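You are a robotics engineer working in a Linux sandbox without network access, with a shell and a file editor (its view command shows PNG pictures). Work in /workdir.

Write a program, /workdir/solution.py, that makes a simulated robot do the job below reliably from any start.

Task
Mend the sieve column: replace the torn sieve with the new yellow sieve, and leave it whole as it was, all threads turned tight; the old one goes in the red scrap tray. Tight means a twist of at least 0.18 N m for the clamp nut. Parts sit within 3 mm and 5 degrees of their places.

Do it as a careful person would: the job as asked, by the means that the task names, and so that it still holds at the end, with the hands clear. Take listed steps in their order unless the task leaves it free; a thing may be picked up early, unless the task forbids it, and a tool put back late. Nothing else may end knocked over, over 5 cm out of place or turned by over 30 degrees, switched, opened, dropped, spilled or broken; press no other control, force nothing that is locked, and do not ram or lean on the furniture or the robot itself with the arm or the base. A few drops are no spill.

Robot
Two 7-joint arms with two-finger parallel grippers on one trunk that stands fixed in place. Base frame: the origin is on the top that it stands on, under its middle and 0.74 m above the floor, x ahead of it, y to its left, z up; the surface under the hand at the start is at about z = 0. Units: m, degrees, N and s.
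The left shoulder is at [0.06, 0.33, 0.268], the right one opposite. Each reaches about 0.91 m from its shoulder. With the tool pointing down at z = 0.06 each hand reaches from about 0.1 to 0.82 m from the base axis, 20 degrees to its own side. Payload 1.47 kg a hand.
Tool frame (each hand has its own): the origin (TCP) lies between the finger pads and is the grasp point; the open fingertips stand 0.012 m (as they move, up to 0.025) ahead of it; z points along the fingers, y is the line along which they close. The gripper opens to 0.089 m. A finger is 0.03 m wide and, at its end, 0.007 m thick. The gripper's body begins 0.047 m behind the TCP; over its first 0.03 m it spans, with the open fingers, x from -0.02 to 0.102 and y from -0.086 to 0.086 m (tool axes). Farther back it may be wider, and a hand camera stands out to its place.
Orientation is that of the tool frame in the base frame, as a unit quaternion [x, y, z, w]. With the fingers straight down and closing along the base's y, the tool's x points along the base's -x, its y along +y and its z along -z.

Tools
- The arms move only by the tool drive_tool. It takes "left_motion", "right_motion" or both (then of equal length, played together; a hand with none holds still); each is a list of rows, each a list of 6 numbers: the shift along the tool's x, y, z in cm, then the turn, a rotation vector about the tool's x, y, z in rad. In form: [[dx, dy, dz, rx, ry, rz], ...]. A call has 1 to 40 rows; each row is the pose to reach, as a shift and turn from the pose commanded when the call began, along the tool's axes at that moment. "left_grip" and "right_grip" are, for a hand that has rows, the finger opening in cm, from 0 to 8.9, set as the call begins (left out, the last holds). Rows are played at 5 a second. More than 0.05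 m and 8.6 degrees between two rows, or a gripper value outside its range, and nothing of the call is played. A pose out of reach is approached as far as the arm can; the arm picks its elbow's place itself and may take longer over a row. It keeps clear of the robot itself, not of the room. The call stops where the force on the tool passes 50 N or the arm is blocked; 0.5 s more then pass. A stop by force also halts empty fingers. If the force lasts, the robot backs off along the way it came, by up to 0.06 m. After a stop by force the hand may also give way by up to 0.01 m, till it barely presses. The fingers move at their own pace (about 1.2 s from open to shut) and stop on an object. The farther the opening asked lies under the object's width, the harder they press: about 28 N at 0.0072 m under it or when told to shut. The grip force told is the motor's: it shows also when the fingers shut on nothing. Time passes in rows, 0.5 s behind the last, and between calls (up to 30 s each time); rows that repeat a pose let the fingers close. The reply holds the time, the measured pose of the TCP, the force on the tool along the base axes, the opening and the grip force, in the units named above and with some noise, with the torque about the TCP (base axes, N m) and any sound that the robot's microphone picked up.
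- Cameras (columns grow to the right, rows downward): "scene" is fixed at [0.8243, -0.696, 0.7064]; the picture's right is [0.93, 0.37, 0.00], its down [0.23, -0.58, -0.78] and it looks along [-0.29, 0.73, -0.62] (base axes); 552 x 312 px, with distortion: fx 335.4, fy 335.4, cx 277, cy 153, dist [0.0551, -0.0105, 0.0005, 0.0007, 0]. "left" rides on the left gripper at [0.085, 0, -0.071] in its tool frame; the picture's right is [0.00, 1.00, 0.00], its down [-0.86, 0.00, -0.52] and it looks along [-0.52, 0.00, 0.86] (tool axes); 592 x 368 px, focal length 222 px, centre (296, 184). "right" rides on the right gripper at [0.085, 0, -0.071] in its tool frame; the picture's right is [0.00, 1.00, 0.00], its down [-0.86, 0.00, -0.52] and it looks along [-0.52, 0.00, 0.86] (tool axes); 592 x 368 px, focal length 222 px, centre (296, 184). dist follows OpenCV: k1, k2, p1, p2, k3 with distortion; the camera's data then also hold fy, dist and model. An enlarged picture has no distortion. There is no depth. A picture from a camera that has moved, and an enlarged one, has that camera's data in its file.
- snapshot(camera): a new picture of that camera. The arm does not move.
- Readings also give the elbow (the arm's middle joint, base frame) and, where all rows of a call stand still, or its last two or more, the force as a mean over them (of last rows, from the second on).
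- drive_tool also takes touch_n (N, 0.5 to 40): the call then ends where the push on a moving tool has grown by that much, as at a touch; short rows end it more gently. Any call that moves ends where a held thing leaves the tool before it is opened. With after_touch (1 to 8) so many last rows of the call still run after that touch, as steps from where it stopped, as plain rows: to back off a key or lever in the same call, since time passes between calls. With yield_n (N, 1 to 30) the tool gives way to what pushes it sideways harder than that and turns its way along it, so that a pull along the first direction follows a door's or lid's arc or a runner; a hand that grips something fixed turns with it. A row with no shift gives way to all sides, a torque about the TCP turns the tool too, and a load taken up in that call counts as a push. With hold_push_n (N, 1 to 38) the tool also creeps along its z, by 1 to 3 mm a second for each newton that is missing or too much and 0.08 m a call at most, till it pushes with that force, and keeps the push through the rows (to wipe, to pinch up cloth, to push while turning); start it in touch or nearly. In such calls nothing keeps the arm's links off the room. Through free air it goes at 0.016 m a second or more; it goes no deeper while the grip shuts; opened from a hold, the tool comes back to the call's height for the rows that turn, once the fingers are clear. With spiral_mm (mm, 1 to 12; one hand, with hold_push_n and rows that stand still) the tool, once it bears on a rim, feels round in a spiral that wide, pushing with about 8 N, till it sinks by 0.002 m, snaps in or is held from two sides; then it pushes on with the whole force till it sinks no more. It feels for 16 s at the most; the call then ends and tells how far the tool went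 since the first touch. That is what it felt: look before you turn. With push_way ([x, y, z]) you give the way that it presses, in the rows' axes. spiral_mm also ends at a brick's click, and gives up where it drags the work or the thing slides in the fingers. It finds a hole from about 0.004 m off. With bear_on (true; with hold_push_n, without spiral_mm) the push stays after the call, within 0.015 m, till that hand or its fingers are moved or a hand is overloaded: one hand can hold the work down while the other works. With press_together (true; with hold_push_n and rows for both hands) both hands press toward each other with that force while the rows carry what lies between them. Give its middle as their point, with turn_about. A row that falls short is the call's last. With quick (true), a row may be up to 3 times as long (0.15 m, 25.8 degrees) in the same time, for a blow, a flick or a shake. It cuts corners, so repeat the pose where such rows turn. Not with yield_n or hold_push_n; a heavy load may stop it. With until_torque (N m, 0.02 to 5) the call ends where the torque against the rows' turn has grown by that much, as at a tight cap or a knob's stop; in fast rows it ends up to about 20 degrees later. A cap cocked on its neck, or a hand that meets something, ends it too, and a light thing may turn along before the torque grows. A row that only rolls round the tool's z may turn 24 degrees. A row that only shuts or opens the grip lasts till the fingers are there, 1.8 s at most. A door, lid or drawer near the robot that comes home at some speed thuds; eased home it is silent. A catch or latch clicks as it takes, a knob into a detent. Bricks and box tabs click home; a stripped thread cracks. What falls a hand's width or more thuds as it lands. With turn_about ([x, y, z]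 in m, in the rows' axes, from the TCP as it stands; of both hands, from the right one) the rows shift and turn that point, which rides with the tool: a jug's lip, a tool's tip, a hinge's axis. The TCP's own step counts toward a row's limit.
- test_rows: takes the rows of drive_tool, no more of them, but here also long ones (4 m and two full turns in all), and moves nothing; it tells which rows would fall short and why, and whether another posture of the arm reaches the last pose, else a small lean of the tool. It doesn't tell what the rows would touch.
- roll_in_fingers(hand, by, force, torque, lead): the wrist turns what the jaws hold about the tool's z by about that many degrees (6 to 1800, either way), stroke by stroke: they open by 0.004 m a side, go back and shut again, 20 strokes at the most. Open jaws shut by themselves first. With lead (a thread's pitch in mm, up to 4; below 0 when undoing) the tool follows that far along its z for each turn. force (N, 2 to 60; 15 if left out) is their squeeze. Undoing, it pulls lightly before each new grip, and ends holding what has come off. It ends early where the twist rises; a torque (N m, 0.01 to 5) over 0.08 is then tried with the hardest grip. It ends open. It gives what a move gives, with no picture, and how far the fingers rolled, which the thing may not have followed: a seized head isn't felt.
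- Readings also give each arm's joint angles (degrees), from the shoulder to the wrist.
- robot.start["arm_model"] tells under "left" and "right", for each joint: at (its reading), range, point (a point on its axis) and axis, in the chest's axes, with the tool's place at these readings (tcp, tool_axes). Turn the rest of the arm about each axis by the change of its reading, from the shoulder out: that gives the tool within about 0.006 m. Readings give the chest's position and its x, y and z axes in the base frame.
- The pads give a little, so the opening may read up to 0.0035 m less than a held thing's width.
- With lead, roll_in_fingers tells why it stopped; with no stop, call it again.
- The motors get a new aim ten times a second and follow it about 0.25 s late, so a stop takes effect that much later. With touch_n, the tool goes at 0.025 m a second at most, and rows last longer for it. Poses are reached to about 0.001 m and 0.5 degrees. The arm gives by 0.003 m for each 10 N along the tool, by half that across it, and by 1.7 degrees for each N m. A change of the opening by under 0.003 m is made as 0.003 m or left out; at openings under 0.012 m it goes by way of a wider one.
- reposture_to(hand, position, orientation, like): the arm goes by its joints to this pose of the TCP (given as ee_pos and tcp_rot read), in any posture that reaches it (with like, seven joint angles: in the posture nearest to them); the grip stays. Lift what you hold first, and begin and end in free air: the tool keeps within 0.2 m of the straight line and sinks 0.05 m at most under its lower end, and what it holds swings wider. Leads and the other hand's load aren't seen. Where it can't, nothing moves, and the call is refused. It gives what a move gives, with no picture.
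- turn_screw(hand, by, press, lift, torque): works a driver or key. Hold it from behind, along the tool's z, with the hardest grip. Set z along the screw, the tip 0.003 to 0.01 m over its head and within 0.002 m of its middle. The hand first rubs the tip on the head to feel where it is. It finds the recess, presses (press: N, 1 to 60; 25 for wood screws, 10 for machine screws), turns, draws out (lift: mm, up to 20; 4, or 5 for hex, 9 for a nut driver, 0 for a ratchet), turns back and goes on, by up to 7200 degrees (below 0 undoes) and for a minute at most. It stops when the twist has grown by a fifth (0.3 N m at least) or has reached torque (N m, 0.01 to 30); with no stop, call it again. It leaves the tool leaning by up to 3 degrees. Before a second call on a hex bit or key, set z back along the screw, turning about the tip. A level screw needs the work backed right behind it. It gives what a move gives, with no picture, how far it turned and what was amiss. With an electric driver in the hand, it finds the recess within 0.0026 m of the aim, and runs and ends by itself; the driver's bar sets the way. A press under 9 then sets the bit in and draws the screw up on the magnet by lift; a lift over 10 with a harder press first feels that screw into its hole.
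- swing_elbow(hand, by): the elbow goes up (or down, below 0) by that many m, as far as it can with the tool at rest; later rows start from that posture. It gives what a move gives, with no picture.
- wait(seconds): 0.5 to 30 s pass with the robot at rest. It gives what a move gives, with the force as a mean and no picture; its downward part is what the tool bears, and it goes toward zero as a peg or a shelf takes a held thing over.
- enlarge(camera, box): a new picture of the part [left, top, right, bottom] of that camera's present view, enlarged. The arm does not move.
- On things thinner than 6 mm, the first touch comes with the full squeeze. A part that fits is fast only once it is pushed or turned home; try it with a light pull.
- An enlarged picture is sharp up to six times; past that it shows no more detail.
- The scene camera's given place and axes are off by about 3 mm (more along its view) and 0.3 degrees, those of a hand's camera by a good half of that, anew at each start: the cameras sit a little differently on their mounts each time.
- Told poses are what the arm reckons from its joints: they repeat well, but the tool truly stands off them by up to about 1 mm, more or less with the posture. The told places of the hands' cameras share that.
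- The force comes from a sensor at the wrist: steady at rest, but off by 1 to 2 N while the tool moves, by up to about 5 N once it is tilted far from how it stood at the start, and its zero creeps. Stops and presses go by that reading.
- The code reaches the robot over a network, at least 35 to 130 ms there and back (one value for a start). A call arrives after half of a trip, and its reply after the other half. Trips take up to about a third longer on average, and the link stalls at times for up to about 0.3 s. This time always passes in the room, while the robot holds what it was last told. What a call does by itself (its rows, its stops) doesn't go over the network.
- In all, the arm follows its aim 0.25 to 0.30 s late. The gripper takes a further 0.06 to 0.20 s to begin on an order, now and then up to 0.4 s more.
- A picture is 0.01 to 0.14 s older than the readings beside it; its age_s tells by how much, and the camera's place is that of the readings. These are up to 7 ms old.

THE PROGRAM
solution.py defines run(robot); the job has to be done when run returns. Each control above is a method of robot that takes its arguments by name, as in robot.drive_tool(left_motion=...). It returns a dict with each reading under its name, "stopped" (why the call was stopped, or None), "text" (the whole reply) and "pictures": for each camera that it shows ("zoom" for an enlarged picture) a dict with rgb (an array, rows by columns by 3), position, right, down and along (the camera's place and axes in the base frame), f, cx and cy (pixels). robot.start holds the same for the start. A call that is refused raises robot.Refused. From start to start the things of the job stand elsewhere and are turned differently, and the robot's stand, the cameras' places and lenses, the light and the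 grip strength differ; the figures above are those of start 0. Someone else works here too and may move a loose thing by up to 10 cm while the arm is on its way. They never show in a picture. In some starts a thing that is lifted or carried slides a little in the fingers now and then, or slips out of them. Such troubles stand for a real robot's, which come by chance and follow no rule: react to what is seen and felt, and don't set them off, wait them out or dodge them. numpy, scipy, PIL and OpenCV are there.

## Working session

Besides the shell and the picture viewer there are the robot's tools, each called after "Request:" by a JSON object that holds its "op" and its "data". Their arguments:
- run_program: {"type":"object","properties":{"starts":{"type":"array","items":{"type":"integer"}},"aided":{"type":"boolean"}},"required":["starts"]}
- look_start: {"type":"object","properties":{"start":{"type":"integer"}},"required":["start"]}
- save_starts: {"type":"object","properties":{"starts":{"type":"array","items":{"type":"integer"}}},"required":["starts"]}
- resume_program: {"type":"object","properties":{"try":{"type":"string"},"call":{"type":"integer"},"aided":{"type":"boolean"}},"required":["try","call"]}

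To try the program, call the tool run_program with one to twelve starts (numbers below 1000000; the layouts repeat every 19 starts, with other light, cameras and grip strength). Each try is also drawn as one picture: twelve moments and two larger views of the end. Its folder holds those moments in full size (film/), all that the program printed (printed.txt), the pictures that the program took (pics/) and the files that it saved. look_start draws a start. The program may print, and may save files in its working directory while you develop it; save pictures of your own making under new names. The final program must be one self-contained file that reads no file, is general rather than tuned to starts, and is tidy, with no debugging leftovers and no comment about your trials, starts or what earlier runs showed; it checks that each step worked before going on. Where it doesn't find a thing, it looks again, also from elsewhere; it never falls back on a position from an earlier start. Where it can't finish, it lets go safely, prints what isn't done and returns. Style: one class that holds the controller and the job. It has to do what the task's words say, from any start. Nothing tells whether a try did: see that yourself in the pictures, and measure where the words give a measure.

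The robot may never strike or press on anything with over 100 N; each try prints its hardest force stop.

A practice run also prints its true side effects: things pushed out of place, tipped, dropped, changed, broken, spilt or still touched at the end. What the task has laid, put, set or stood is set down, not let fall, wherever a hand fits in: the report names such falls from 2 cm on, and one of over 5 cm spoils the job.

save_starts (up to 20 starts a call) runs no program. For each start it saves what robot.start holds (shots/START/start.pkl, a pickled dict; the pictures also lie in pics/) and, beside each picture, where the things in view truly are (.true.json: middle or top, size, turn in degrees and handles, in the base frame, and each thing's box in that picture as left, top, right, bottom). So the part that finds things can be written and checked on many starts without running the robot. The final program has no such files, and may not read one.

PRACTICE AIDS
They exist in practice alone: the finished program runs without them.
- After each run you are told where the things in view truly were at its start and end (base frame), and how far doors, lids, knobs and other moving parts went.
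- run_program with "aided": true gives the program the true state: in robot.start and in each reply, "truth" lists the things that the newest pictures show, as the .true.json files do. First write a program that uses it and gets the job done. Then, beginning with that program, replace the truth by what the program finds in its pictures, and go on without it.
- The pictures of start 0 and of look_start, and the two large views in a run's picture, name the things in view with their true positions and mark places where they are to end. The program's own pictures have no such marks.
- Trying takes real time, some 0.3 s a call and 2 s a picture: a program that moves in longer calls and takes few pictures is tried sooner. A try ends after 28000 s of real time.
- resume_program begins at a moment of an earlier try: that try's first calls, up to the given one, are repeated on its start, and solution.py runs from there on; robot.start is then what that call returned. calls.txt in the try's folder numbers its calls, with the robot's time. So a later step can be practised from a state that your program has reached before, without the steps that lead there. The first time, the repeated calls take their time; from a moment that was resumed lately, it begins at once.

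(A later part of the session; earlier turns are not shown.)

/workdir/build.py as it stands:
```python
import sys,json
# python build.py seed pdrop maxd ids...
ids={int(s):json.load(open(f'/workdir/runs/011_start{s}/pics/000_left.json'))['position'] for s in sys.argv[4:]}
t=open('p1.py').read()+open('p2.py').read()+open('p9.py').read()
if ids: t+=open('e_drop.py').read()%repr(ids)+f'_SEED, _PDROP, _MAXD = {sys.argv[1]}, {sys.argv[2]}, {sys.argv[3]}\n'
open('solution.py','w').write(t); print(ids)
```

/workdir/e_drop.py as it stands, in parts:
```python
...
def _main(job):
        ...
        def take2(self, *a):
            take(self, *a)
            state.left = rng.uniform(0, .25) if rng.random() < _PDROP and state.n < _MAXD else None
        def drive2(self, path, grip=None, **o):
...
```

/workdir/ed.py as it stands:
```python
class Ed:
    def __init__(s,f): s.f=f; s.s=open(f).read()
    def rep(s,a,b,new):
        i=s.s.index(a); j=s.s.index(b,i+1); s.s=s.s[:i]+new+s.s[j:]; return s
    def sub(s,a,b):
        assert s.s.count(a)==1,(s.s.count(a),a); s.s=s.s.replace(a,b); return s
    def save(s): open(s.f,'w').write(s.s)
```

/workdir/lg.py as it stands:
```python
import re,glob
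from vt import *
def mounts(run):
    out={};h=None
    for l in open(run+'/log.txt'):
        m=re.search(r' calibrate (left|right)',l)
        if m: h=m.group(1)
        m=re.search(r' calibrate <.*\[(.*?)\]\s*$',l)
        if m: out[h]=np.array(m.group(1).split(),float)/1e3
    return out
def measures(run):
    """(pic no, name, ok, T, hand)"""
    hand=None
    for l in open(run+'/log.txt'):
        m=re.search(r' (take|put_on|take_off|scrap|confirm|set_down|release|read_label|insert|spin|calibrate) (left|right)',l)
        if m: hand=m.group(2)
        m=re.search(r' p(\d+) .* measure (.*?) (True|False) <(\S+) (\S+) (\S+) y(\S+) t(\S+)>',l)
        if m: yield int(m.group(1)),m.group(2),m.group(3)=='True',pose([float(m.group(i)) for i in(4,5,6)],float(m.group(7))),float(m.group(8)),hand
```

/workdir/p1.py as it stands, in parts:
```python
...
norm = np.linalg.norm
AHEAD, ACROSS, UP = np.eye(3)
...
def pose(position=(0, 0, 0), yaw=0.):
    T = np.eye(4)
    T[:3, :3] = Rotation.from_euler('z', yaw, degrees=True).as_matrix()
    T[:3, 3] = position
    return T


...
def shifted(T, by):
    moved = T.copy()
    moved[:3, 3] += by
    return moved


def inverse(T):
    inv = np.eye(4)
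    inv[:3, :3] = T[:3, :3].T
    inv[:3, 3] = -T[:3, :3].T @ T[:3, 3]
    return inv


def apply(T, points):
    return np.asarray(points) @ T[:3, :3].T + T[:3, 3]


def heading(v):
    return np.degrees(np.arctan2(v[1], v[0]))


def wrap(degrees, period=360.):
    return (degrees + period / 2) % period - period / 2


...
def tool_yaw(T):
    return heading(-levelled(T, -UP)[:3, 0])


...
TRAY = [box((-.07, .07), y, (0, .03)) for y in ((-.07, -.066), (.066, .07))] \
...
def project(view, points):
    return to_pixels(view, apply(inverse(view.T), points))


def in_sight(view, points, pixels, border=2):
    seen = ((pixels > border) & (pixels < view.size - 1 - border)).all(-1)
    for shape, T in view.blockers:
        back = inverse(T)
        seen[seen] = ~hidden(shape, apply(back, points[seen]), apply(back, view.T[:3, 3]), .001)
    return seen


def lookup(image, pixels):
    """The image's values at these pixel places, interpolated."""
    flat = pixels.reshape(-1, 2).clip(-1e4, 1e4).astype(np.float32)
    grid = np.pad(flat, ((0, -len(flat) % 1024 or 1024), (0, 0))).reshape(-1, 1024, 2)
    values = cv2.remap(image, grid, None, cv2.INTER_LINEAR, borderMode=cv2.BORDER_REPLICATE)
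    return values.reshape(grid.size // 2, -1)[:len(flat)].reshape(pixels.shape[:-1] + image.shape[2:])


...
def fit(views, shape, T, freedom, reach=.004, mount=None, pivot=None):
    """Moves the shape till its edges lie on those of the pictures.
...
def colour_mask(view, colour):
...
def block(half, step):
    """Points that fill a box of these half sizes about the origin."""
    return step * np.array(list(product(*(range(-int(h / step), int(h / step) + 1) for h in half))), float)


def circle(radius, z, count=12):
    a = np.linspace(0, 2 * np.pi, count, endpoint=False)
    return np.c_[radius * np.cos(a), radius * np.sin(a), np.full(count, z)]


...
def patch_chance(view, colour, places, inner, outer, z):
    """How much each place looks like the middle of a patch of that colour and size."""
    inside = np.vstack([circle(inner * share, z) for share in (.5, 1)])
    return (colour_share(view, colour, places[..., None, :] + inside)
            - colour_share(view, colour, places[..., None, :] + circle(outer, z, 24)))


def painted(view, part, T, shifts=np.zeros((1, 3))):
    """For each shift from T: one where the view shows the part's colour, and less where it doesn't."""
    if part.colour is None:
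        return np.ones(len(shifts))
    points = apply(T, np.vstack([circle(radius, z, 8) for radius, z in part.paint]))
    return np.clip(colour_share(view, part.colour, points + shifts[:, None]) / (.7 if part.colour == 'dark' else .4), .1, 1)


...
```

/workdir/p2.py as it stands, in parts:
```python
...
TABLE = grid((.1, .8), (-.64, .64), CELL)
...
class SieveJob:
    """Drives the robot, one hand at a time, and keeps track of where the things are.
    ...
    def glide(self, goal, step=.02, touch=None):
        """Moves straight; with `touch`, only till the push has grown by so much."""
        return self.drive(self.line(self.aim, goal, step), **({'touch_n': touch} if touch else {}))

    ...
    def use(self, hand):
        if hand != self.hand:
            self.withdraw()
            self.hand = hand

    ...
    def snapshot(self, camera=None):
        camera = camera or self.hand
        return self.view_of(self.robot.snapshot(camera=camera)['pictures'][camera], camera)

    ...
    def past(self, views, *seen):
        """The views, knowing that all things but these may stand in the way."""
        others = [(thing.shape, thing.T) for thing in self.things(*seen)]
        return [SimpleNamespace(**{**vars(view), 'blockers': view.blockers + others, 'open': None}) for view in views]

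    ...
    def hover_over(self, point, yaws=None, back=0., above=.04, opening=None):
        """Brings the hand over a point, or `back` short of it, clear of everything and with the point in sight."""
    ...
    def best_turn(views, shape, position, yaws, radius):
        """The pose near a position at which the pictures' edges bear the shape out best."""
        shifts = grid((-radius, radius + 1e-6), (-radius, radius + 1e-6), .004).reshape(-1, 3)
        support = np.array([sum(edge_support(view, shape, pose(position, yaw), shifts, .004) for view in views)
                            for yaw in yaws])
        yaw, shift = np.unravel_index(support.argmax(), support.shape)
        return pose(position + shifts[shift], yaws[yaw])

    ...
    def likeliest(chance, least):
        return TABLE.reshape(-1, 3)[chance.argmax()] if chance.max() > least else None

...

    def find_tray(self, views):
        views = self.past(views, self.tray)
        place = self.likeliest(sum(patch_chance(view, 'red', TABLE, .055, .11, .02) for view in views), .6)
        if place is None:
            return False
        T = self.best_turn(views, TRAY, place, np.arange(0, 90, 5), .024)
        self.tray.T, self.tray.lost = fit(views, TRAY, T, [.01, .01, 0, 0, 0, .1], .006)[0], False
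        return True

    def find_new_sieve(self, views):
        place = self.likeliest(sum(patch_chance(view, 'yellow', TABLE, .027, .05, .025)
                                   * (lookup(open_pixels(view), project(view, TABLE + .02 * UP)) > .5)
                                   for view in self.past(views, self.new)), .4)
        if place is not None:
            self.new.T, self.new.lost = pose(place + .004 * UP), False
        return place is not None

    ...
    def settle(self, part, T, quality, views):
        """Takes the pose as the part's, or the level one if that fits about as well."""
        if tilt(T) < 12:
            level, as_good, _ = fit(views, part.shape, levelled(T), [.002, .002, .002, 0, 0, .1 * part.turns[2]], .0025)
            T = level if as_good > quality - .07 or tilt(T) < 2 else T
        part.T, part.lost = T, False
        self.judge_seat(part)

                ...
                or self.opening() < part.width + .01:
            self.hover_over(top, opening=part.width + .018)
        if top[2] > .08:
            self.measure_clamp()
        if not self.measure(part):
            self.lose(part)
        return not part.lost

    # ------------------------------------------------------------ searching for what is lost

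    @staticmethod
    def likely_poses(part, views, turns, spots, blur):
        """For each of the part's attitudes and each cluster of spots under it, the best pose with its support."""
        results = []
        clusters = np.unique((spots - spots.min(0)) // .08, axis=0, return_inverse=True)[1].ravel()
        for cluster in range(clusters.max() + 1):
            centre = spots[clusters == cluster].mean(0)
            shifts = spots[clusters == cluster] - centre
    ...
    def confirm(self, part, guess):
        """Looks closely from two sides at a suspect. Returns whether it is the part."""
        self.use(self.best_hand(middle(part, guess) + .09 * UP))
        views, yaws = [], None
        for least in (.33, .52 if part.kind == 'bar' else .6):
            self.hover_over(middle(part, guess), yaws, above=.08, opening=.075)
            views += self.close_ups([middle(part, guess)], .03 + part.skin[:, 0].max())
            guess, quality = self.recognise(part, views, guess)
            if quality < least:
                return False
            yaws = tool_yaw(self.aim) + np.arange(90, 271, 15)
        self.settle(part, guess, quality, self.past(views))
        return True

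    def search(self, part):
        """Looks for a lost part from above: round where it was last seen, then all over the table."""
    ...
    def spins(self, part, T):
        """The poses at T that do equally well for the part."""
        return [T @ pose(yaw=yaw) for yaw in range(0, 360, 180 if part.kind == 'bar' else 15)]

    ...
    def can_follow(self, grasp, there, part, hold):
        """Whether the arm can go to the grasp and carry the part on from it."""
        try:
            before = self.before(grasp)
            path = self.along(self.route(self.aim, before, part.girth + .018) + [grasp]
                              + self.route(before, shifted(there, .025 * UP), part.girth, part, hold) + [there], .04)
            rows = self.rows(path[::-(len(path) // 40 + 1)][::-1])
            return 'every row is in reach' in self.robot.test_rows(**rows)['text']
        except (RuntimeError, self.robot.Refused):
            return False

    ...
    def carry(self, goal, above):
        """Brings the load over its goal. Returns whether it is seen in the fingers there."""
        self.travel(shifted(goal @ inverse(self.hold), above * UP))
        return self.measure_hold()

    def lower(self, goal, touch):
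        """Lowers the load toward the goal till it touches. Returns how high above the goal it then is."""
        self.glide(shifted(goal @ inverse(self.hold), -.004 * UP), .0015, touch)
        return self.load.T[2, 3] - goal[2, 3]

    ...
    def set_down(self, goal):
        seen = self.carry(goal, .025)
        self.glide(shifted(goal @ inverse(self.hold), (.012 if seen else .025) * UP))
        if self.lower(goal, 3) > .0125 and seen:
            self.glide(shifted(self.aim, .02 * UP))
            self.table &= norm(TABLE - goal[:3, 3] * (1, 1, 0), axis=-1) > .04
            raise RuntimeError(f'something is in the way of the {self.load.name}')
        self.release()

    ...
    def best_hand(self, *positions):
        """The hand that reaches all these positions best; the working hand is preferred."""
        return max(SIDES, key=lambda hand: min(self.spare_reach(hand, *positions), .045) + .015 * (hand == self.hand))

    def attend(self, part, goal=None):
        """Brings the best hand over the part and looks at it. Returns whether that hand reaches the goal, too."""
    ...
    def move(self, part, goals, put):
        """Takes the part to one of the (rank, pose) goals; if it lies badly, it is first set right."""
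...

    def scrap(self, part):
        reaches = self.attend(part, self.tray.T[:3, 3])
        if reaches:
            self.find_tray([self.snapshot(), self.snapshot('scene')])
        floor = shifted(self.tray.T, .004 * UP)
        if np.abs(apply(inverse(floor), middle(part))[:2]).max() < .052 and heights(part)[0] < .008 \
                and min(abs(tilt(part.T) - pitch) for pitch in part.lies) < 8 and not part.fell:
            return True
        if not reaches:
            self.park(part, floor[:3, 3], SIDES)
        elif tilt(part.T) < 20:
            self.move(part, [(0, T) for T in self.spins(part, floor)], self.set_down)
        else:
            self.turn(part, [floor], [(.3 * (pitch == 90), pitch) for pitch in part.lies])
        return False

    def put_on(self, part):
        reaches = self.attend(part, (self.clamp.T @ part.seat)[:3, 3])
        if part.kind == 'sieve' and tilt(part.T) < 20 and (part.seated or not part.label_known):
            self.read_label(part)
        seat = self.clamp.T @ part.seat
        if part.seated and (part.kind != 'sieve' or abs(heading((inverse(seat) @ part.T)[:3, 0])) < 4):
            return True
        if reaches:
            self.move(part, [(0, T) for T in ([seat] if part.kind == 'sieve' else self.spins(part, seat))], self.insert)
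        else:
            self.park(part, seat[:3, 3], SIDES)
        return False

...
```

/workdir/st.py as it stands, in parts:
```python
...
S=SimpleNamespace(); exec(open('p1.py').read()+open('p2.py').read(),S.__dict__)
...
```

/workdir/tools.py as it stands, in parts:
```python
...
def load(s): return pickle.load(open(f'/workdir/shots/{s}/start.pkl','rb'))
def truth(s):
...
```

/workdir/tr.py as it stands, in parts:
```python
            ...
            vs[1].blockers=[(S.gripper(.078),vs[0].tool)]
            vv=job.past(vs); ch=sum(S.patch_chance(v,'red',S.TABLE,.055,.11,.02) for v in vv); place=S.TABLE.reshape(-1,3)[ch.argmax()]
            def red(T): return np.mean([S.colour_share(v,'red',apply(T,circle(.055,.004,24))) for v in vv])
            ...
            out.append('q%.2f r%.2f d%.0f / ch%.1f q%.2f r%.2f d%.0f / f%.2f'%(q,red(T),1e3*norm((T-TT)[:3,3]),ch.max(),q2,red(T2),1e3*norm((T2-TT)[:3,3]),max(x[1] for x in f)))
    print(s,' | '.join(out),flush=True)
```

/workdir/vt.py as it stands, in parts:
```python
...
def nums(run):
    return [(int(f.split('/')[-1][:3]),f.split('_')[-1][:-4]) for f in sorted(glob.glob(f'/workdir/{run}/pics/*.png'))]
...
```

```bash
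cd /workdir && python - <<'E'
from ed import Ed
e=Ed('p1.py')
e.sub('''def painted(view''','''def red_floor(view, T):
    """Of what the view shows of the tray's floor, were the tray at T: the share that is red."""
    points = apply(T, block((.065, .065, 0), .008) + .004 * UP)
    pixels = project(view, points)
    seen = in_sight(view, points, pixels)
    return lookup(colour_mask(view, 'red'), pixels)[seen].sum() / (seen.sum() + 10)


def painted(view''')
e.save()
e=Ed('p2.py')
e.rep('''    def find_tray(self''','''    def find_new_sieve''','''    def find_tray(self, views):
        views = self.past(views, self.tray)
        place = self.likeliest(sum(patch_chance(view, 'red', TABLE, .055, .11, .02) for view in views), .6)
        starts = [] if place is None else [self.best_turn(views, TRAY, place, np.arange(0, 90, 5), .024)]
        poses = [fit(views, TRAY, T, [.01, .01, 0, 0, 0, .1], .006)[0] for T in starts + [self.tray.T] if T is not None]
        shares = [np.array([red_floor(view, T) for view in views]) for T in poses]
        if not poses or np.max(shares) < .8:
            return False
        self.tray.T, self.tray.lost = poses[np.argmax([(share ** 4).sum() for share in shares])], False
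        return True

''')
e.save()
e=Ed('tr.py')
e.rep("            vv=job.past(vs)","    print(s,","""            r=[]
            job.tray.T=TT; job.tray.lost=False; vv=job.past(vs,job.tray); r.append('[%.2f %.2f]'%tuple(S.red_floor(v,TT) for v in vv))
            for b in [np.zeros(3),*circle(.03,0,2),*circle(.07,0,4)[1::2]]:
                job.tray.T=shifted(TT,b); ok=job.find_tray(vs); r.append('%d'%(1e3*norm((job.tray.T-TT)[:3,3])) if ok else 'no')
            out.append(' '.join(r))
""")
e.save()
E
python tr.py 31 32 33 34 35 36 > s1.txt & python tr.py 37 38 39 40 41 42 > s2.txt; wait; cat s1.txt s2.txt
```

```text
31 [0.93 0.89] 4 3 3 3 3 | [0.82 0.82] 2 2 30 2 2 | [0.95 0.83] 4 4 4 4 4
32 [0.94 0.93] 4 4 4 4 4 | [0.95 0.87] 1 2 2 2 2 | [0.95 0.85] 2 1 1 1 1
33 [0.91 0.89] 1 2 2 2 2 | [0.95 0.81] 0 0 0 0 0 | [0.95 0.87] 0 3 3 3 3
34 [0.91 0.91] 5 5 5 5 5 | [0.95 0.86] 4 4 4 4 4 | [0.95 0.87] 4 4 4 4 4
35 [0.97 0.89] 1 1 1 1 1 | [0.93 0.62] 1 1 33 1 1 | [0.95 0.68] 0 0 0 0 0
36 [0.97 0.95] 2 2 2 2 2 | [0.95 0.83] 0 0 0 0 0 | [0.95 0.82] 1 1 1 1 1
37 [0.88 0.63] 3 no no no no | [0.95 0.69] 0 0 0 0 0 | [0.95 0.63] 1 1 1 1 1
38 [0.88 0.85] 2 3 19 3 3 | [0.51 0.84] 0 no 30 no no | [0.95 0.84] 1 1 1 1 1
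39 [0.00 0.78] 6 6 6 6 6 | [0.84 0.74] 4 4 4 4 4 | [0.95 0.66] 3 3 3 3 3
40 [0.96 0.90] 3 3 3 3 3 | [0.95 0.77] 4 4 4 4 4 | [0.95 0.87] 3 3 3 3 3
41 [0.00 0.78] 8 8 24 8 8 | [0.56 0.77] no no 26 no no | [0.94 0.69] 7 7 7 7 7 | [0.47 0.76] no no no no no | [0.92 0.77] 2 2 2 2 2
42 [0.90 0.77] 17 17 17 17 17 | [0.95 0.57] 1 1 1 1 1 | [0.95 0.60] 2 2 33 2 2
```

```bash
cd /workdir && python - <<'E'
from ed import Ed
e=Ed('p2.py')
e.sub("""    def scrap(self, part):
        reaches = self.attend(part, self.tray.T[:3, 3])
        if reaches:
            self.find_tray([self.snapshot(), self.snapshot('scene')])
""","""    def scrap(self, part):
        self.locate_tray()
        reaches = self.attend(part, self.tray.T[:3, 3])
""")
e.sub("""    # ------------------------------------------------------------ searching for what is lost
""","""    def locate_tray(self):
        self.use(self.best_hand(self.tray.T[:3, 3] + .26 * UP))
        views, yaws = [], None
        for above in (.2, .25, .25):
            self.hover_over(self.tray.T[:3, 3], yaws, above=above)
            views += [self.snapshot(), self.snapshot('scene')]
            if self.find_tray(views):
                return
            yaws = tool_yaw(self.aim) + np.arange(90, 271, 15)
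        raise RuntimeError('the scrap tray is not to be seen')

    # ------------------------------------------------------------ searching for what is lost
""")
e.sub("""        seen = self.carry(goal, .025)
        self.glide(shifted(goal @ inverse(self.hold), (.012 if seen else .025) * UP))
        if self.lower(goal, 3) > .0125 and seen:
""","""        seen = self.carry(goal, .036)
        if self.lower(goal, 3) > .0125 and seen:
""")
e.sub("""shifted(there, .025 * UP)""","""shifted(there, .036 * UP)""")
e.sub("""            yaws = tool_yaw(self.aim) + np.arange(90, 271, 15)
        self.settle(part, guess, quality, self.past(views))
""","""            yaws = tool_yaw(self.aim) + np.arange(90, 271, 15)
        turn = heading((inverse(guess) @ part.T)[:3, 0])
        guess = guess @ pose(yaw=turn - wrap(turn, 180) * part.turns[2])
        self.settle(part, guess, quality, self.past(views))
""")
e.sub("""(part.kind != 'sieve' or abs(heading((inverse(seat) @ part.T)[:3, 0])) < 4)""","""(part.kind != 'sieve' or abs(heading((inverse(seat) @ part.T)[:3, 0])) < 3.3)""")
e.sub("""            self.move(part, [(0, T) for T in ([seat] if part.kind == 'sieve' else self.spins(part, seat))], self.insert)
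""","""            others = [] if part.kind == 'sieve' else self.spins(part, seat)[1:]
            self.move(part, [(0, seat)] + [(0 if part.kind == 'nut' else 20, T) for T in others], self.insert)
""")
e.save()
E
grep -n -A8 'def lower' p2.py; grep -n -B1 -A10 'def set_down' p2.py; awk '$1>=236 && $1<=245' runs/020_start41/log.txt | cut -c1-150; sed -n 238,244p runs/020_start41/calls.txt
```

```text
881:    def lower(self, goal, touch):
882-        """Lowers the load toward the goal till it touches. Returns how high above the goal it then is."""
883-        self.glide(shifted(goal @ inverse(self.hold), -.004 * UP), .0015, touch)
884-        return self.load.T[2, 3] - goal[2, 3]
885-
886-    def release(self):
887-        part, self.load, self.hold = self.load, None, None
888-        self.set_fingers(self.opening() + .018)
889-        self.glide(shifted(self.aim, .045 * UP))
892-
893:    def set_down(self, goal):
894-        seen = self.carry(goal, .036)
895-        if self.lower(goal, 3) > .0125 and seen:
896-            self.glide(shifted(self.aim, .02 * UP))
897-            self.table &= norm(TABLE - goal[:3, 3] * (1, 1, 0), axis=-1) > .04
898-            raise RuntimeError(f'something is in the way of the {self.load.name}')
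899-        self.release()
900-
901-    def insert(self, goal):
902-        """Sets the load into its seat; where it catches on the edge, it tries a little to each side."""
903-        part = self.load
 239 p98   426.4       fit q0.95 1 [ 0.3884 -0.23    0.2698]
 239 p98   426.4    measure_hold True [ 0.999  -0.3263 30.3515] [-0.0074 -0.0035 -1.    ] TRUE d=[ 1.1 -0.5  0.2] yaw 148.0 tilt 0
 239 p98   426.4   set_down right <0.4927 -0.2169 0.0040 y122.0 t0.0>
 240 p98   433.1    travel <0.4924 -0.2160 0.0594 y77.0 t0.5> [0.4864 0.1431 0.7432] q1237 [ 45  14 -30 109] elb 0.54
 241 p99   433.1       fit q0.92 1 [ 0.4821  0.3547 -0.0217]
 241 p99   433.1    measure_hold True [ 0.5446 -0.7154 30.3793] [-0.005  -0.0039 -1.    ] TRUE d=[ 0.7 -0.5 -0.3] yaw 122.0 tilt 0
 243 p99   437.1    lower -0.0002757 [-0.5, 0.1, 0.4] [0.7637 0.9258]
 243 p99   437.1    release right
 245 p99   440.4  scrap -> False
 245 p99   440.4  scrap right torn sieve
238 426.4 s drive_tool
239 426.5 s enlarge
240 433.1 s drive_tool
241 433.2 s enlarge
242 434.3 s drive_tool
243 437.1 s drive_tool
244 439.2 s drive_tool
```

```bash
cd /workdir && python - <<'E'
from ed import Ed
e=Ed('p2.py')
e.sub("""        if self.lower(goal, 3) > .0125 and seen:
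""","""        blocked = seen and self.glide(shifted(goal @ inverse(self.hold), .012 * UP), .004, touch=5)
        if blocked or (self.lower(goal, 3) > .0125 and seen):
""")
e.save()
E
cat > tr2.py <<'E'
from st import *
for s in map(int,sys.argv[1:]):
    run=f'runs/020_start{s}' if s>30 else f'runs/016_start{s}'; st=tools.load(s%19); job=S.SieveJob(SimpleNamespace(start=st))
    tr=tools.truth(s%19); t=tr.get('red scrap tray_top') or tr['red scrap tray']; TT=pose([*(t.get('top') or t['centre'])[:2],0],t['yaw'])
    job.clamp.T=pose([*tr['sieve clamp']['centre'][:2],0],tr['sieve clamp']['yaw']); job.clamp.lost=False
    for p in job.parts[1:]: p.T,p.lost=job.clamp.T@p.seat,False
    vs=[lv(run,n,None if c=='scene' else .06,np.zeros(6),c) for n,c in nums(run)[:8]]
    ok=job.find_tray(vs); o=[s,ok,'%.0f'%(1e3*norm((job.tray.T-TT)[:3,3])),np.round([S.red_floor(v,job.tray.T) for v in job.past(vs,job.tray)],2)]
    for b in [np.zeros(3),*circle(.02,0,2),*circle(.04,0,4)[1::2],(.07,.07,0)]:
        job.tray.T=shifted(TT,b); ok=job.find_tray([vs[3],vs[7]]); o.append('%d'%(1e3*norm((job.tray.T-TT)[:3,3])) if ok else 'no')
    print(*o,flush=True)
E
python tr2.py $(seq 19 30) > s1.txt & python tr2.py $(seq 31 42) > s2.txt; wait; cat s1.txt s2.txt
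```

```text
19 True 2 [0.96 0.95 0.87 0.96 0.96 0.   0.86 0.74] 1 0 0 0 0 0
20 True 2 [0.91 0.96 0.94 0.96 0.96 0.   0.96 0.94] 1 4 4 4 4 4
21 True 1 [0.95 0.96 0.93 0.96 0.93 0.   0.13 0.88] 2 2 2 2 2 2
22 True 3 [0.96 0.96 0.9  0.97 0.96 0.62 0.95 0.9 ] 2 2 2 2 2 2
23 True 4 [0.94 0.96 0.95 0.97 0.97 0.   0.   0.95] 6 6 6 6 6 6
24 True 2 [0.97 0.96 0.9  0.96 0.96 0.   0.95 0.9 ] 2 2 2 2 2 2
25 True 3 [0.96 0.97 0.88 0.97 0.97 0.   0.91 0.88] 4 4 4 4 4 4
26 True 3 [0.96 0.96 0.51 0.96 0.97 0.   0.92 0.47] 3 3 3 3 3 3
27 True 4 [0.91 0.91 0.85 0.91 0.97 0.   0.92 0.61] 5 17 5 5 5 5
28 True 4 [0.95 0.96 0.93 0.96 0.96 0.   0.76 0.93] 3 3 3 3 3 3
29 True 2 [0.96 0.94 0.61 0.96 0.96 0.   0.9  0.41] 5 5 5 5 5 5
30 True 1 [0.96 0.96 0.91 0.96 0.96 0.   0.92 0.57] 2 2 2 2 2 2
31 True 1 [0.95 0.93 0.9  0.96 0.97 0.   0.65 0.9 ] 1 1 1 1 1 1
32 True 3 [0.89 0.96 0.91 0.96 0.91 0.   0.52 0.91] 3 3 3 3 3 3
33 True 1 [0.97 0.94 0.95 0.95 0.97 0.   0.7  0.86] 1 1 1 1 1 1
34 True 5 [0.94 0.91 0.96 0.91 0.96 0.   0.67 0.96] 5 5 5 5 5 5
35 True 1 [0.93 0.93 0.76 0.96 0.96 0.   0.96 0.6 ] 3 1 1 1 1 1
36 True 1 [0.96 0.95 0.96 0.96 0.97 0.55 0.95 0.88] 1 1 1 1 1 1
37 True 2 [0.96 0.96 0.73 0.96 0.96 0.   0.93 0.6 ] 2 2 2 2 2 2
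38 True 3 [0.93 0.95 0.88 0.96 0.97 0.   0.9  0.85] 1 1 1 1 1 1
39 True 1 [0.93 0.95 0.83 0.96 0.96 0.   0.96 0.72] 1 1 1 1 1 1
40 True 2 [0.95 0.96 0.94 0.96 0.97 0.   0.64 0.9 ] 2 2 2 2 2 2
41 True 3 [0.96 0.94 0.89 0.97 0.97 0.66 0.94 0.88] 2 2 2 2 2 2
42 True 3 [0.96 0.96 0.79 0.97 0.96 0.   0.   0.79] 0 3 3 3 3 3
```

```bash
cd /workdir && cat > anom.py <<'E'
import re,sys,glob,numpy as np
for f in sorted(glob.glob(f'runs/{sys.argv[1]}_start*/log.txt')):
    out=[]; q=None; name=''
    for l in open(f):
        m=re.search(r'fit q(\S+)',l)
        if m: q=max(q or 0,float(m.group(1))); continue
        m=re.search(r' take \w+ (.*?) <',l)
        if m: name=m.group(1)
        m=re.search(r'^ *(\d+) .* (measure_hold|measure_clamp|measure \w+ \w+) (True|False)?',l)
        if m:
            d=re.search(r'TRUE d=\[(.*?)\]',l); d=np.array(d.group(1).split(),float) if d else np.zeros(3)
            if m.group(3)=='False' or np.abs(d).max()>2.6 or (q or 0)<.62: out.append('%s:%s %s q%s %s'%(m.group(1),m.group(2)[8:]+(' '+name if 'hold' in m.group(2) else ''),m.group(3) or '',q,d if np.abs(d).max()>2.6 else ''))
        q=None
    print(f.split('/')[1][-3:],' | '.join(out[:8]),len(out))
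E
python anom.py 020; grep -n -A14 'take right sieve cover' runs/020_start31/log.txt | tail -n 16 | cut -c1-170
```

```text
t31  0
t32  0
t33 216:red sieve True q0.92 [-2.7  0.5  0.4] 1
t34 338:clamp bar False q0.27 [ 62.9 -34.    0.2] 1
t35 262:yellow sieve True q0.81 [-1.2 -1.5 -8.9] | 264:yellow sieve True q0.77 [-2.3 -1.3 -8.1] 2
t36  0
t37 268:yellow sieve False q0 [-78. -37.  -2.] 1
t38 251:hold yellow sieve True q0.9 [0.2 0.3 3.2] | 253:hold yellow sieve True q0.9 [ 0.6 -0.1  2.8] | 261:hold yellow sieve True q0.91 [0.3 0.8 3.2] | 267:hold yellow sieve True q0.89 [ 0.6 -0.1  3. ] | 273:hold yellow sieve True q0.89 [0.9 0.7 3.1] | 279:hold yellow sieve True q0.89 [0.8 0.2 2.7] | 285:hold yellow sieve True q0.9 [ 0.5 -0.   2.9] | 290:hold yellow sieve True q0.92 [0.8 0.9 3.2] 8
t39  0
t40  0
t41 314:red sieve False q0.12 [-14.9 -44.4  -0.1] 1
t42  0
--
364: 354 p158  571.7   take right sieve cover <0.6286 -0.2084 0.0365 y176.4 t0.0> 0.026
365- 356 p158  575.6    travel <0.6286 -0.2084 0.0815 y176.4 t0.0> [ 0.6284  0.0388 -0.0217] q1237 [ 6 31  7 19] elb 0.49
366- 357 p159  575.6       fit q0.89 1 [0.1761 0.2211 0.1292]
367- 357 p159  575.6       fit q0.88 1 [ 0.0329 -0.0073  0.0429]
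368- 357 p159  575.6    measure sieve cover True <0.6288 -0.2082 0.0012 y120.0 t0.0>  TRUE d=[-0.2  1.8  0.7] yaw 120.0 tilt 0
369- 362 p160  583.4       fit q0.85 1 [-0.6646  0.8337 -0.4174]
370- 362 p160  583.4    measure_hold True [-0.8846 -0.7932 35.8229] [-0.0002  0.0039 -1.    ] TRUE d=[-0.1  1.5  1. ] yaw 120.0 tilt 0
371- 362 p160  583.4   insert right <0.4934 -0.0945 0.1350 y131.4 t0.0>
372- 363 p160  588.8    travel <0.4944 -0.0950 0.1908 y-171.8 t0.2> [ 0.043   0.1305 -0.4256] q1237 [14  7 15 22] elb 0.55
373- 364 p161  588.8       fit q0.90 1 [ 0.3134 -0.1826 -4.8676]
374- 364 p161  588.8    measure_hold True [-0.5993 -0.5869 40.6913] [-0.0002  0.0029 -1.    ] TRUE d=[-0.3  1.4  1.2] yaw 134.0 tilt 0
375- 367 p164  588.8       fit q0.79 3 [-0.929   1.4428  0.    ]
376- 367 p164  588.8    measure_clamp <0.4925 -0.0931 0.0000 y131.1 t0.0> TRUE d=[-0.5  0.9 -0. ] yaw 132.0 tilt 0 
377- 370 p164  593.8    lower 0.0009065 [0.0, -0.2, 0.1] [ 0.581  -0.2525]
378- 370 p164  593.8    release right
```

```bash
cd /workdir && awk '$1>=250 && $1<=285' runs/020_start35/log.txt | cut -c1-170 | sed 's/  */ /g'
```

```text
 250 p101 454.9 travel <0.5208 -0.2768 0.0589 y165.4 t0.6> [-0.1618 0.1241 -0.5583] q1237 [ 27 16 -21 14] elb 0.54
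 251 p102 454.9 fit q0.91 1 [-0.3231 0.0877 -0.0833]
 251 p102 454.9 measure_hold True [-0.4722 -0.6009 29.951 ] [-0.0074 -0.0069 -0.9999] TRUE d=[-0.9 0.2 0.4] yaw 16.0 tilt 0
 253 p102 458.5 lower 0.0003564 [0.4, -0.1, -0.4] [1.1291 0.0007]
 253 p102 458.5 release right
 255 p102 461.6 scrap -> False
 255 p102 461.6 scrap right torn sieve
 256 p103 461.6 fit q0.89 1 [ 0.3719 -0.1225 0.0438]
 256 p103 461.6 fit q0.86 1 [-0.3021 0.1666 -0.2207]
 256 p103 461.6 measure torn sieve True <0.5218 -0.2760 0.0042 y15.5 t0.0> TRUE d=[-0.2 0. 0.2] yaw 16.0 tilt 0
 258 p105 461.6 fit q0.44 2 [-0.1462 0.0113 0. ]
 258 p105 461.6 scrap -> True
 258 p105 461.6 put_on right yellow sieve
 259 p105 466.5 travel <0.3300 -0.4200 0.3400 y141.6 t0.0> [ 0. -0.2 -0.2] q1237 [ 16 -42 -22 37] elb 0.52
 260 p105 466.5 SWING_ELBOW [ 6 -40 -16 131 -11 88 33]
 261 p105 470.4 travel <0.5360 0.3000 0.2740 y-156.6 t0.0> [-0. -0.6 0.7] q1237 [ 16 0 -12 28] elb 0.56
 262 p106 470.4 fit q0.81 1 [ 0.8927 0.8706 -6.4583]
 262 p106 470.4 fit q0.79 1 [-0.1331 -0.3461 -0.4281]
 262 p106 470.4 measure yellow sieve True <0.5368 0.3005 -0.0029 y0.0 t0.0> TRUE d=[-1.2 -1.5 -8.9] yaw 90.0 tilt 0
 262 p106 470.4 read_label left yellow sieve
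 263 p106 472.9 travel <0.5805 0.3110 0.2671 y-166.6 t0.0> [-0.5281 0.2201 0.7864] q1237 [ 14 9 -13 14] elb 0.55
 264 p107 472.9 fit q0.77 1 [-1.9128 0.2405 0.2553]
 264 p107 472.9 fit q0.76 1 [ 0.8807 -0.0832 0.5678]
 264 p107 472.9 measure yellow sieve True <0.5357 0.3007 -0.0021 y0.0 t0.0> TRUE d=[-2.3 -1.3 -8.1] yaw 90.0 tilt 0
 265 p108 472.9 plan -> (<0.5357 0.3007 0.0274 y120.7 t0.0>,<0.5069 -0.0400 0.0860 y45.7 t0.0>)
 265 p108 472.9 take left yellow sieve <0.5357 0.3007 0.0274 y120.7 t0.0> 0.06
 266 p108 478.4 travel <0.5357 0.3007 0.0724 y120.7 t0.0> [-0.4275 0.1182 0.8633] q1237 [ 11 15 -8 -58] elb 0.54
 267 p109 478.4 fit q0.91 1 [1.6931 1.2319 7.6459]
 267 p109 478.4 fit q0.88 1 [-0.1031 0.2229 -0.1313]
 267 p109 478.4 measure yellow sieve True <0.5373 0.3021 0.0055 y91.0 t0.0> TRUE d=[-0.7 0.1 -0.5] yaw 90.0 tilt 0
 272 p110 486.2 fit q0.92 1 [-0.1787 -0.2138 0.3688]
 272 p110 486.2 measure_hold True [-0.262 0.262 30.4792] [-0.0049 -0.003 -1. ] TRUE d=[ 0.1 0.2 -0.7] yaw 90.0 tilt 0
 272 p110 486.2 insert left <0.5069 -0.0400 0.0860 y45.7 t0.0>
 273 p110 494.1 travel <0.5070 -0.0404 0.1375 y75.5 t0.3> [ 0.5201 0.2434 -0.2782] q1237 [ 34 26 7 -62] elb 0.51
 274 p111 494.1 fit q0.93 1 [ 0.1715 -0.2078 0.1285]
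 274 p111 494.1 measure_hold True [-0.1033 0.0445 30.3502] [-0.0069 0.0011 -1. ] TRUE d=[ 0.6 0.1 -0.1] yaw 45.0 tilt 0
 276 p113 494.1 fit q0.86 2 [0.5287 0.3661 0. ]
 276 p113 494.1 measure_clamp <0.5074 -0.0396 0.0000 y45.3 t0.0> TRUE d=[0.4 0.4 0. ] yaw 45.0 tilt 0 
 279 p113 498.5 lower -0.0002487 [-0.2, 0.3, 1.1] [ 0.9611 -0.6419]
 279 p113 498.5 release left
 281 p113 501.6 put_on -> False
 281 p113 501.6 put_on left yellow sieve
 284 p116 501.6 fit q0.83 3 [ 0.2855 -0.0733 0. ]
 284 p116 501.6 measure_clamp <0.5077 -0.0397 0.0000 y45.3 t0.0> TRUE d=[0.7 0.3 0. ] yaw 45.0 tilt 0 
 285 p117 501.6 fit q0.86 1 [-0.0718 0.3331 -0.148 ]
 285 p117 501.6 fit q0.84 1 [ 0.0039 0.1905 -0.1313]
 285 p117 501.6 measure yellow sieve True <0.5087 -0.0398 0.0855 y45.6 t0.0> seated TRUE d=[ 0.7 0.2 -0.5] yaw 45.0 tilt 0
 285 p117 501.6 read_label left yellow sieve
```

```bash
cd /workdir && python - <<'E'
import cv2,numpy as np,tools
from p1 import *
ims=[]
for s in range(31,43):
    m=cv2.imread(f'runs/020_start{s}/map_dev.png'); m=cv2.resize(m,None,fx=1.3,fy=1.3,interpolation=cv2.INTER_NEAREST)
    tr=tools.truth(s%19)
    for k,c in (('yellow sieve',(0,255,255)),('sieve clamp',(255,255,255))):
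        x,y=tr[k]['centre'][:2]; cv2.circle(m,(int((.64-y)/.004*1.3),int((.8-x)/.004*1.3)),9,c,1)
    cv2.putText(m,str(s),(5,20),0,.7,(255,255,255),2); ims.append(m)
cv2.imwrite('v/maps.png',np.vstack([np.hstack(ims[i:i+3]) for i in range(0,12,3)]))
E
```

```text
(no output)
```

View /workdir/v/maps.png

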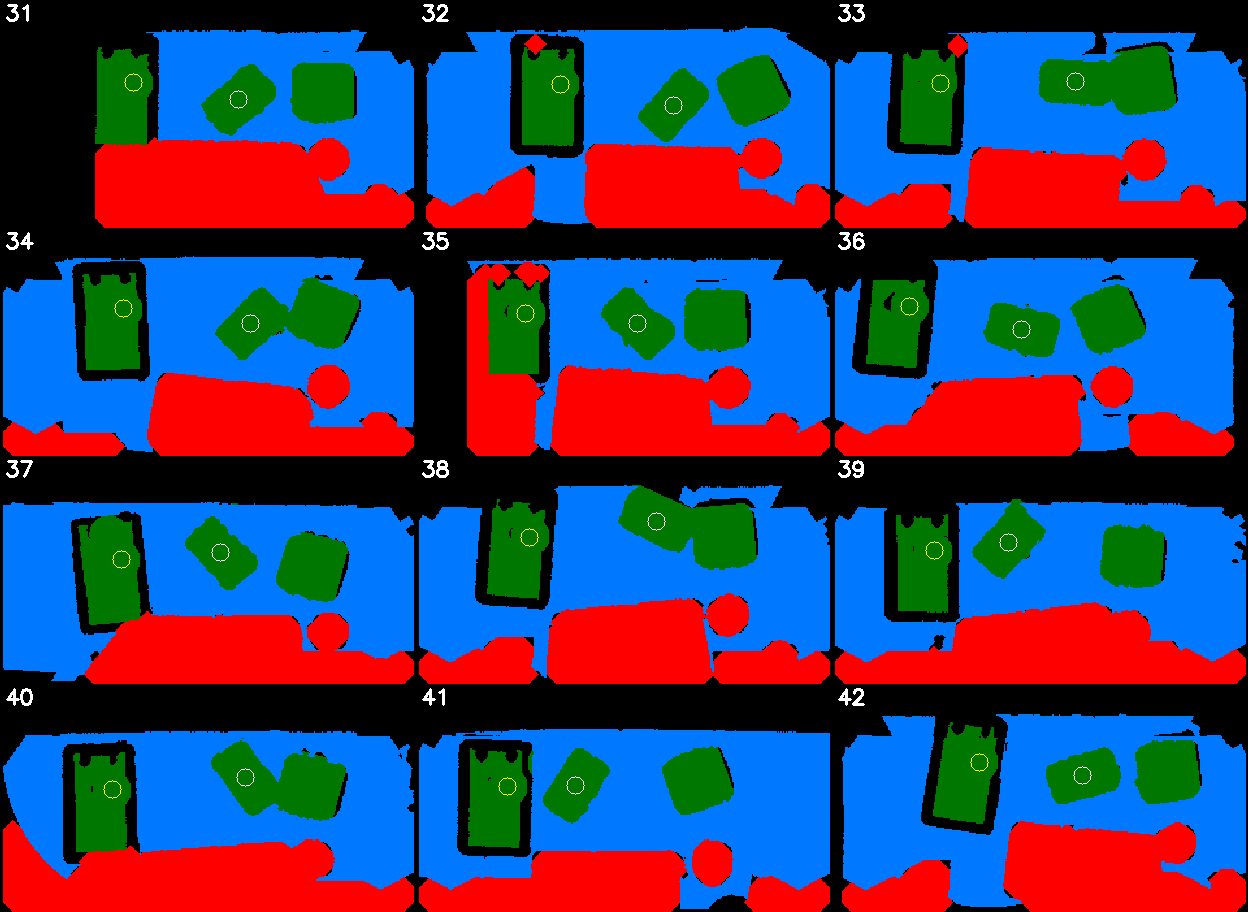

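```bash
cd /workdir && sed -i 's/if rng.random() < _PDROP and state.n < _MAXD else None/if rng.random() < _PDROP and state.n < _MAXD and self.load.kind != "nut" else None/' e_drop.py && python build.py 0 0 0 && (timeout 500 python mock.py 0 3 0.1 | tail -n 3; grep -E '!!|DROP|Trace|Error' mk/0_3/log.txt | head); cp p1.py p1_v4.py; cp p2.py p2_v4.py; python build.py 7 .4 3 19 21 22 23 28 20
```

```text
{}
0 3 t 703 [('clamp n', [-65, 0, 170]), ('clamp n', [67, 0, 170]), ('clamp b', [0, 0, 159]), ('sieve c', [0, 0, 135]), ('red sie', [0, 0, 110]), ('torn si', [0, 0, 4]), ('yellow ', [0, 0, 86])]
{19: [0.2858, 0.1267, 0.4613], 21: [0.2986, 0.079, 0.4337], 22: [0.244, 0.2124, 0.4967], 23: [0.296, 0.0897, 0.5123], 28: [0.289, 0.1161, 0.4437], 20: [0.2432, 0.2135, 0.4527]}
```

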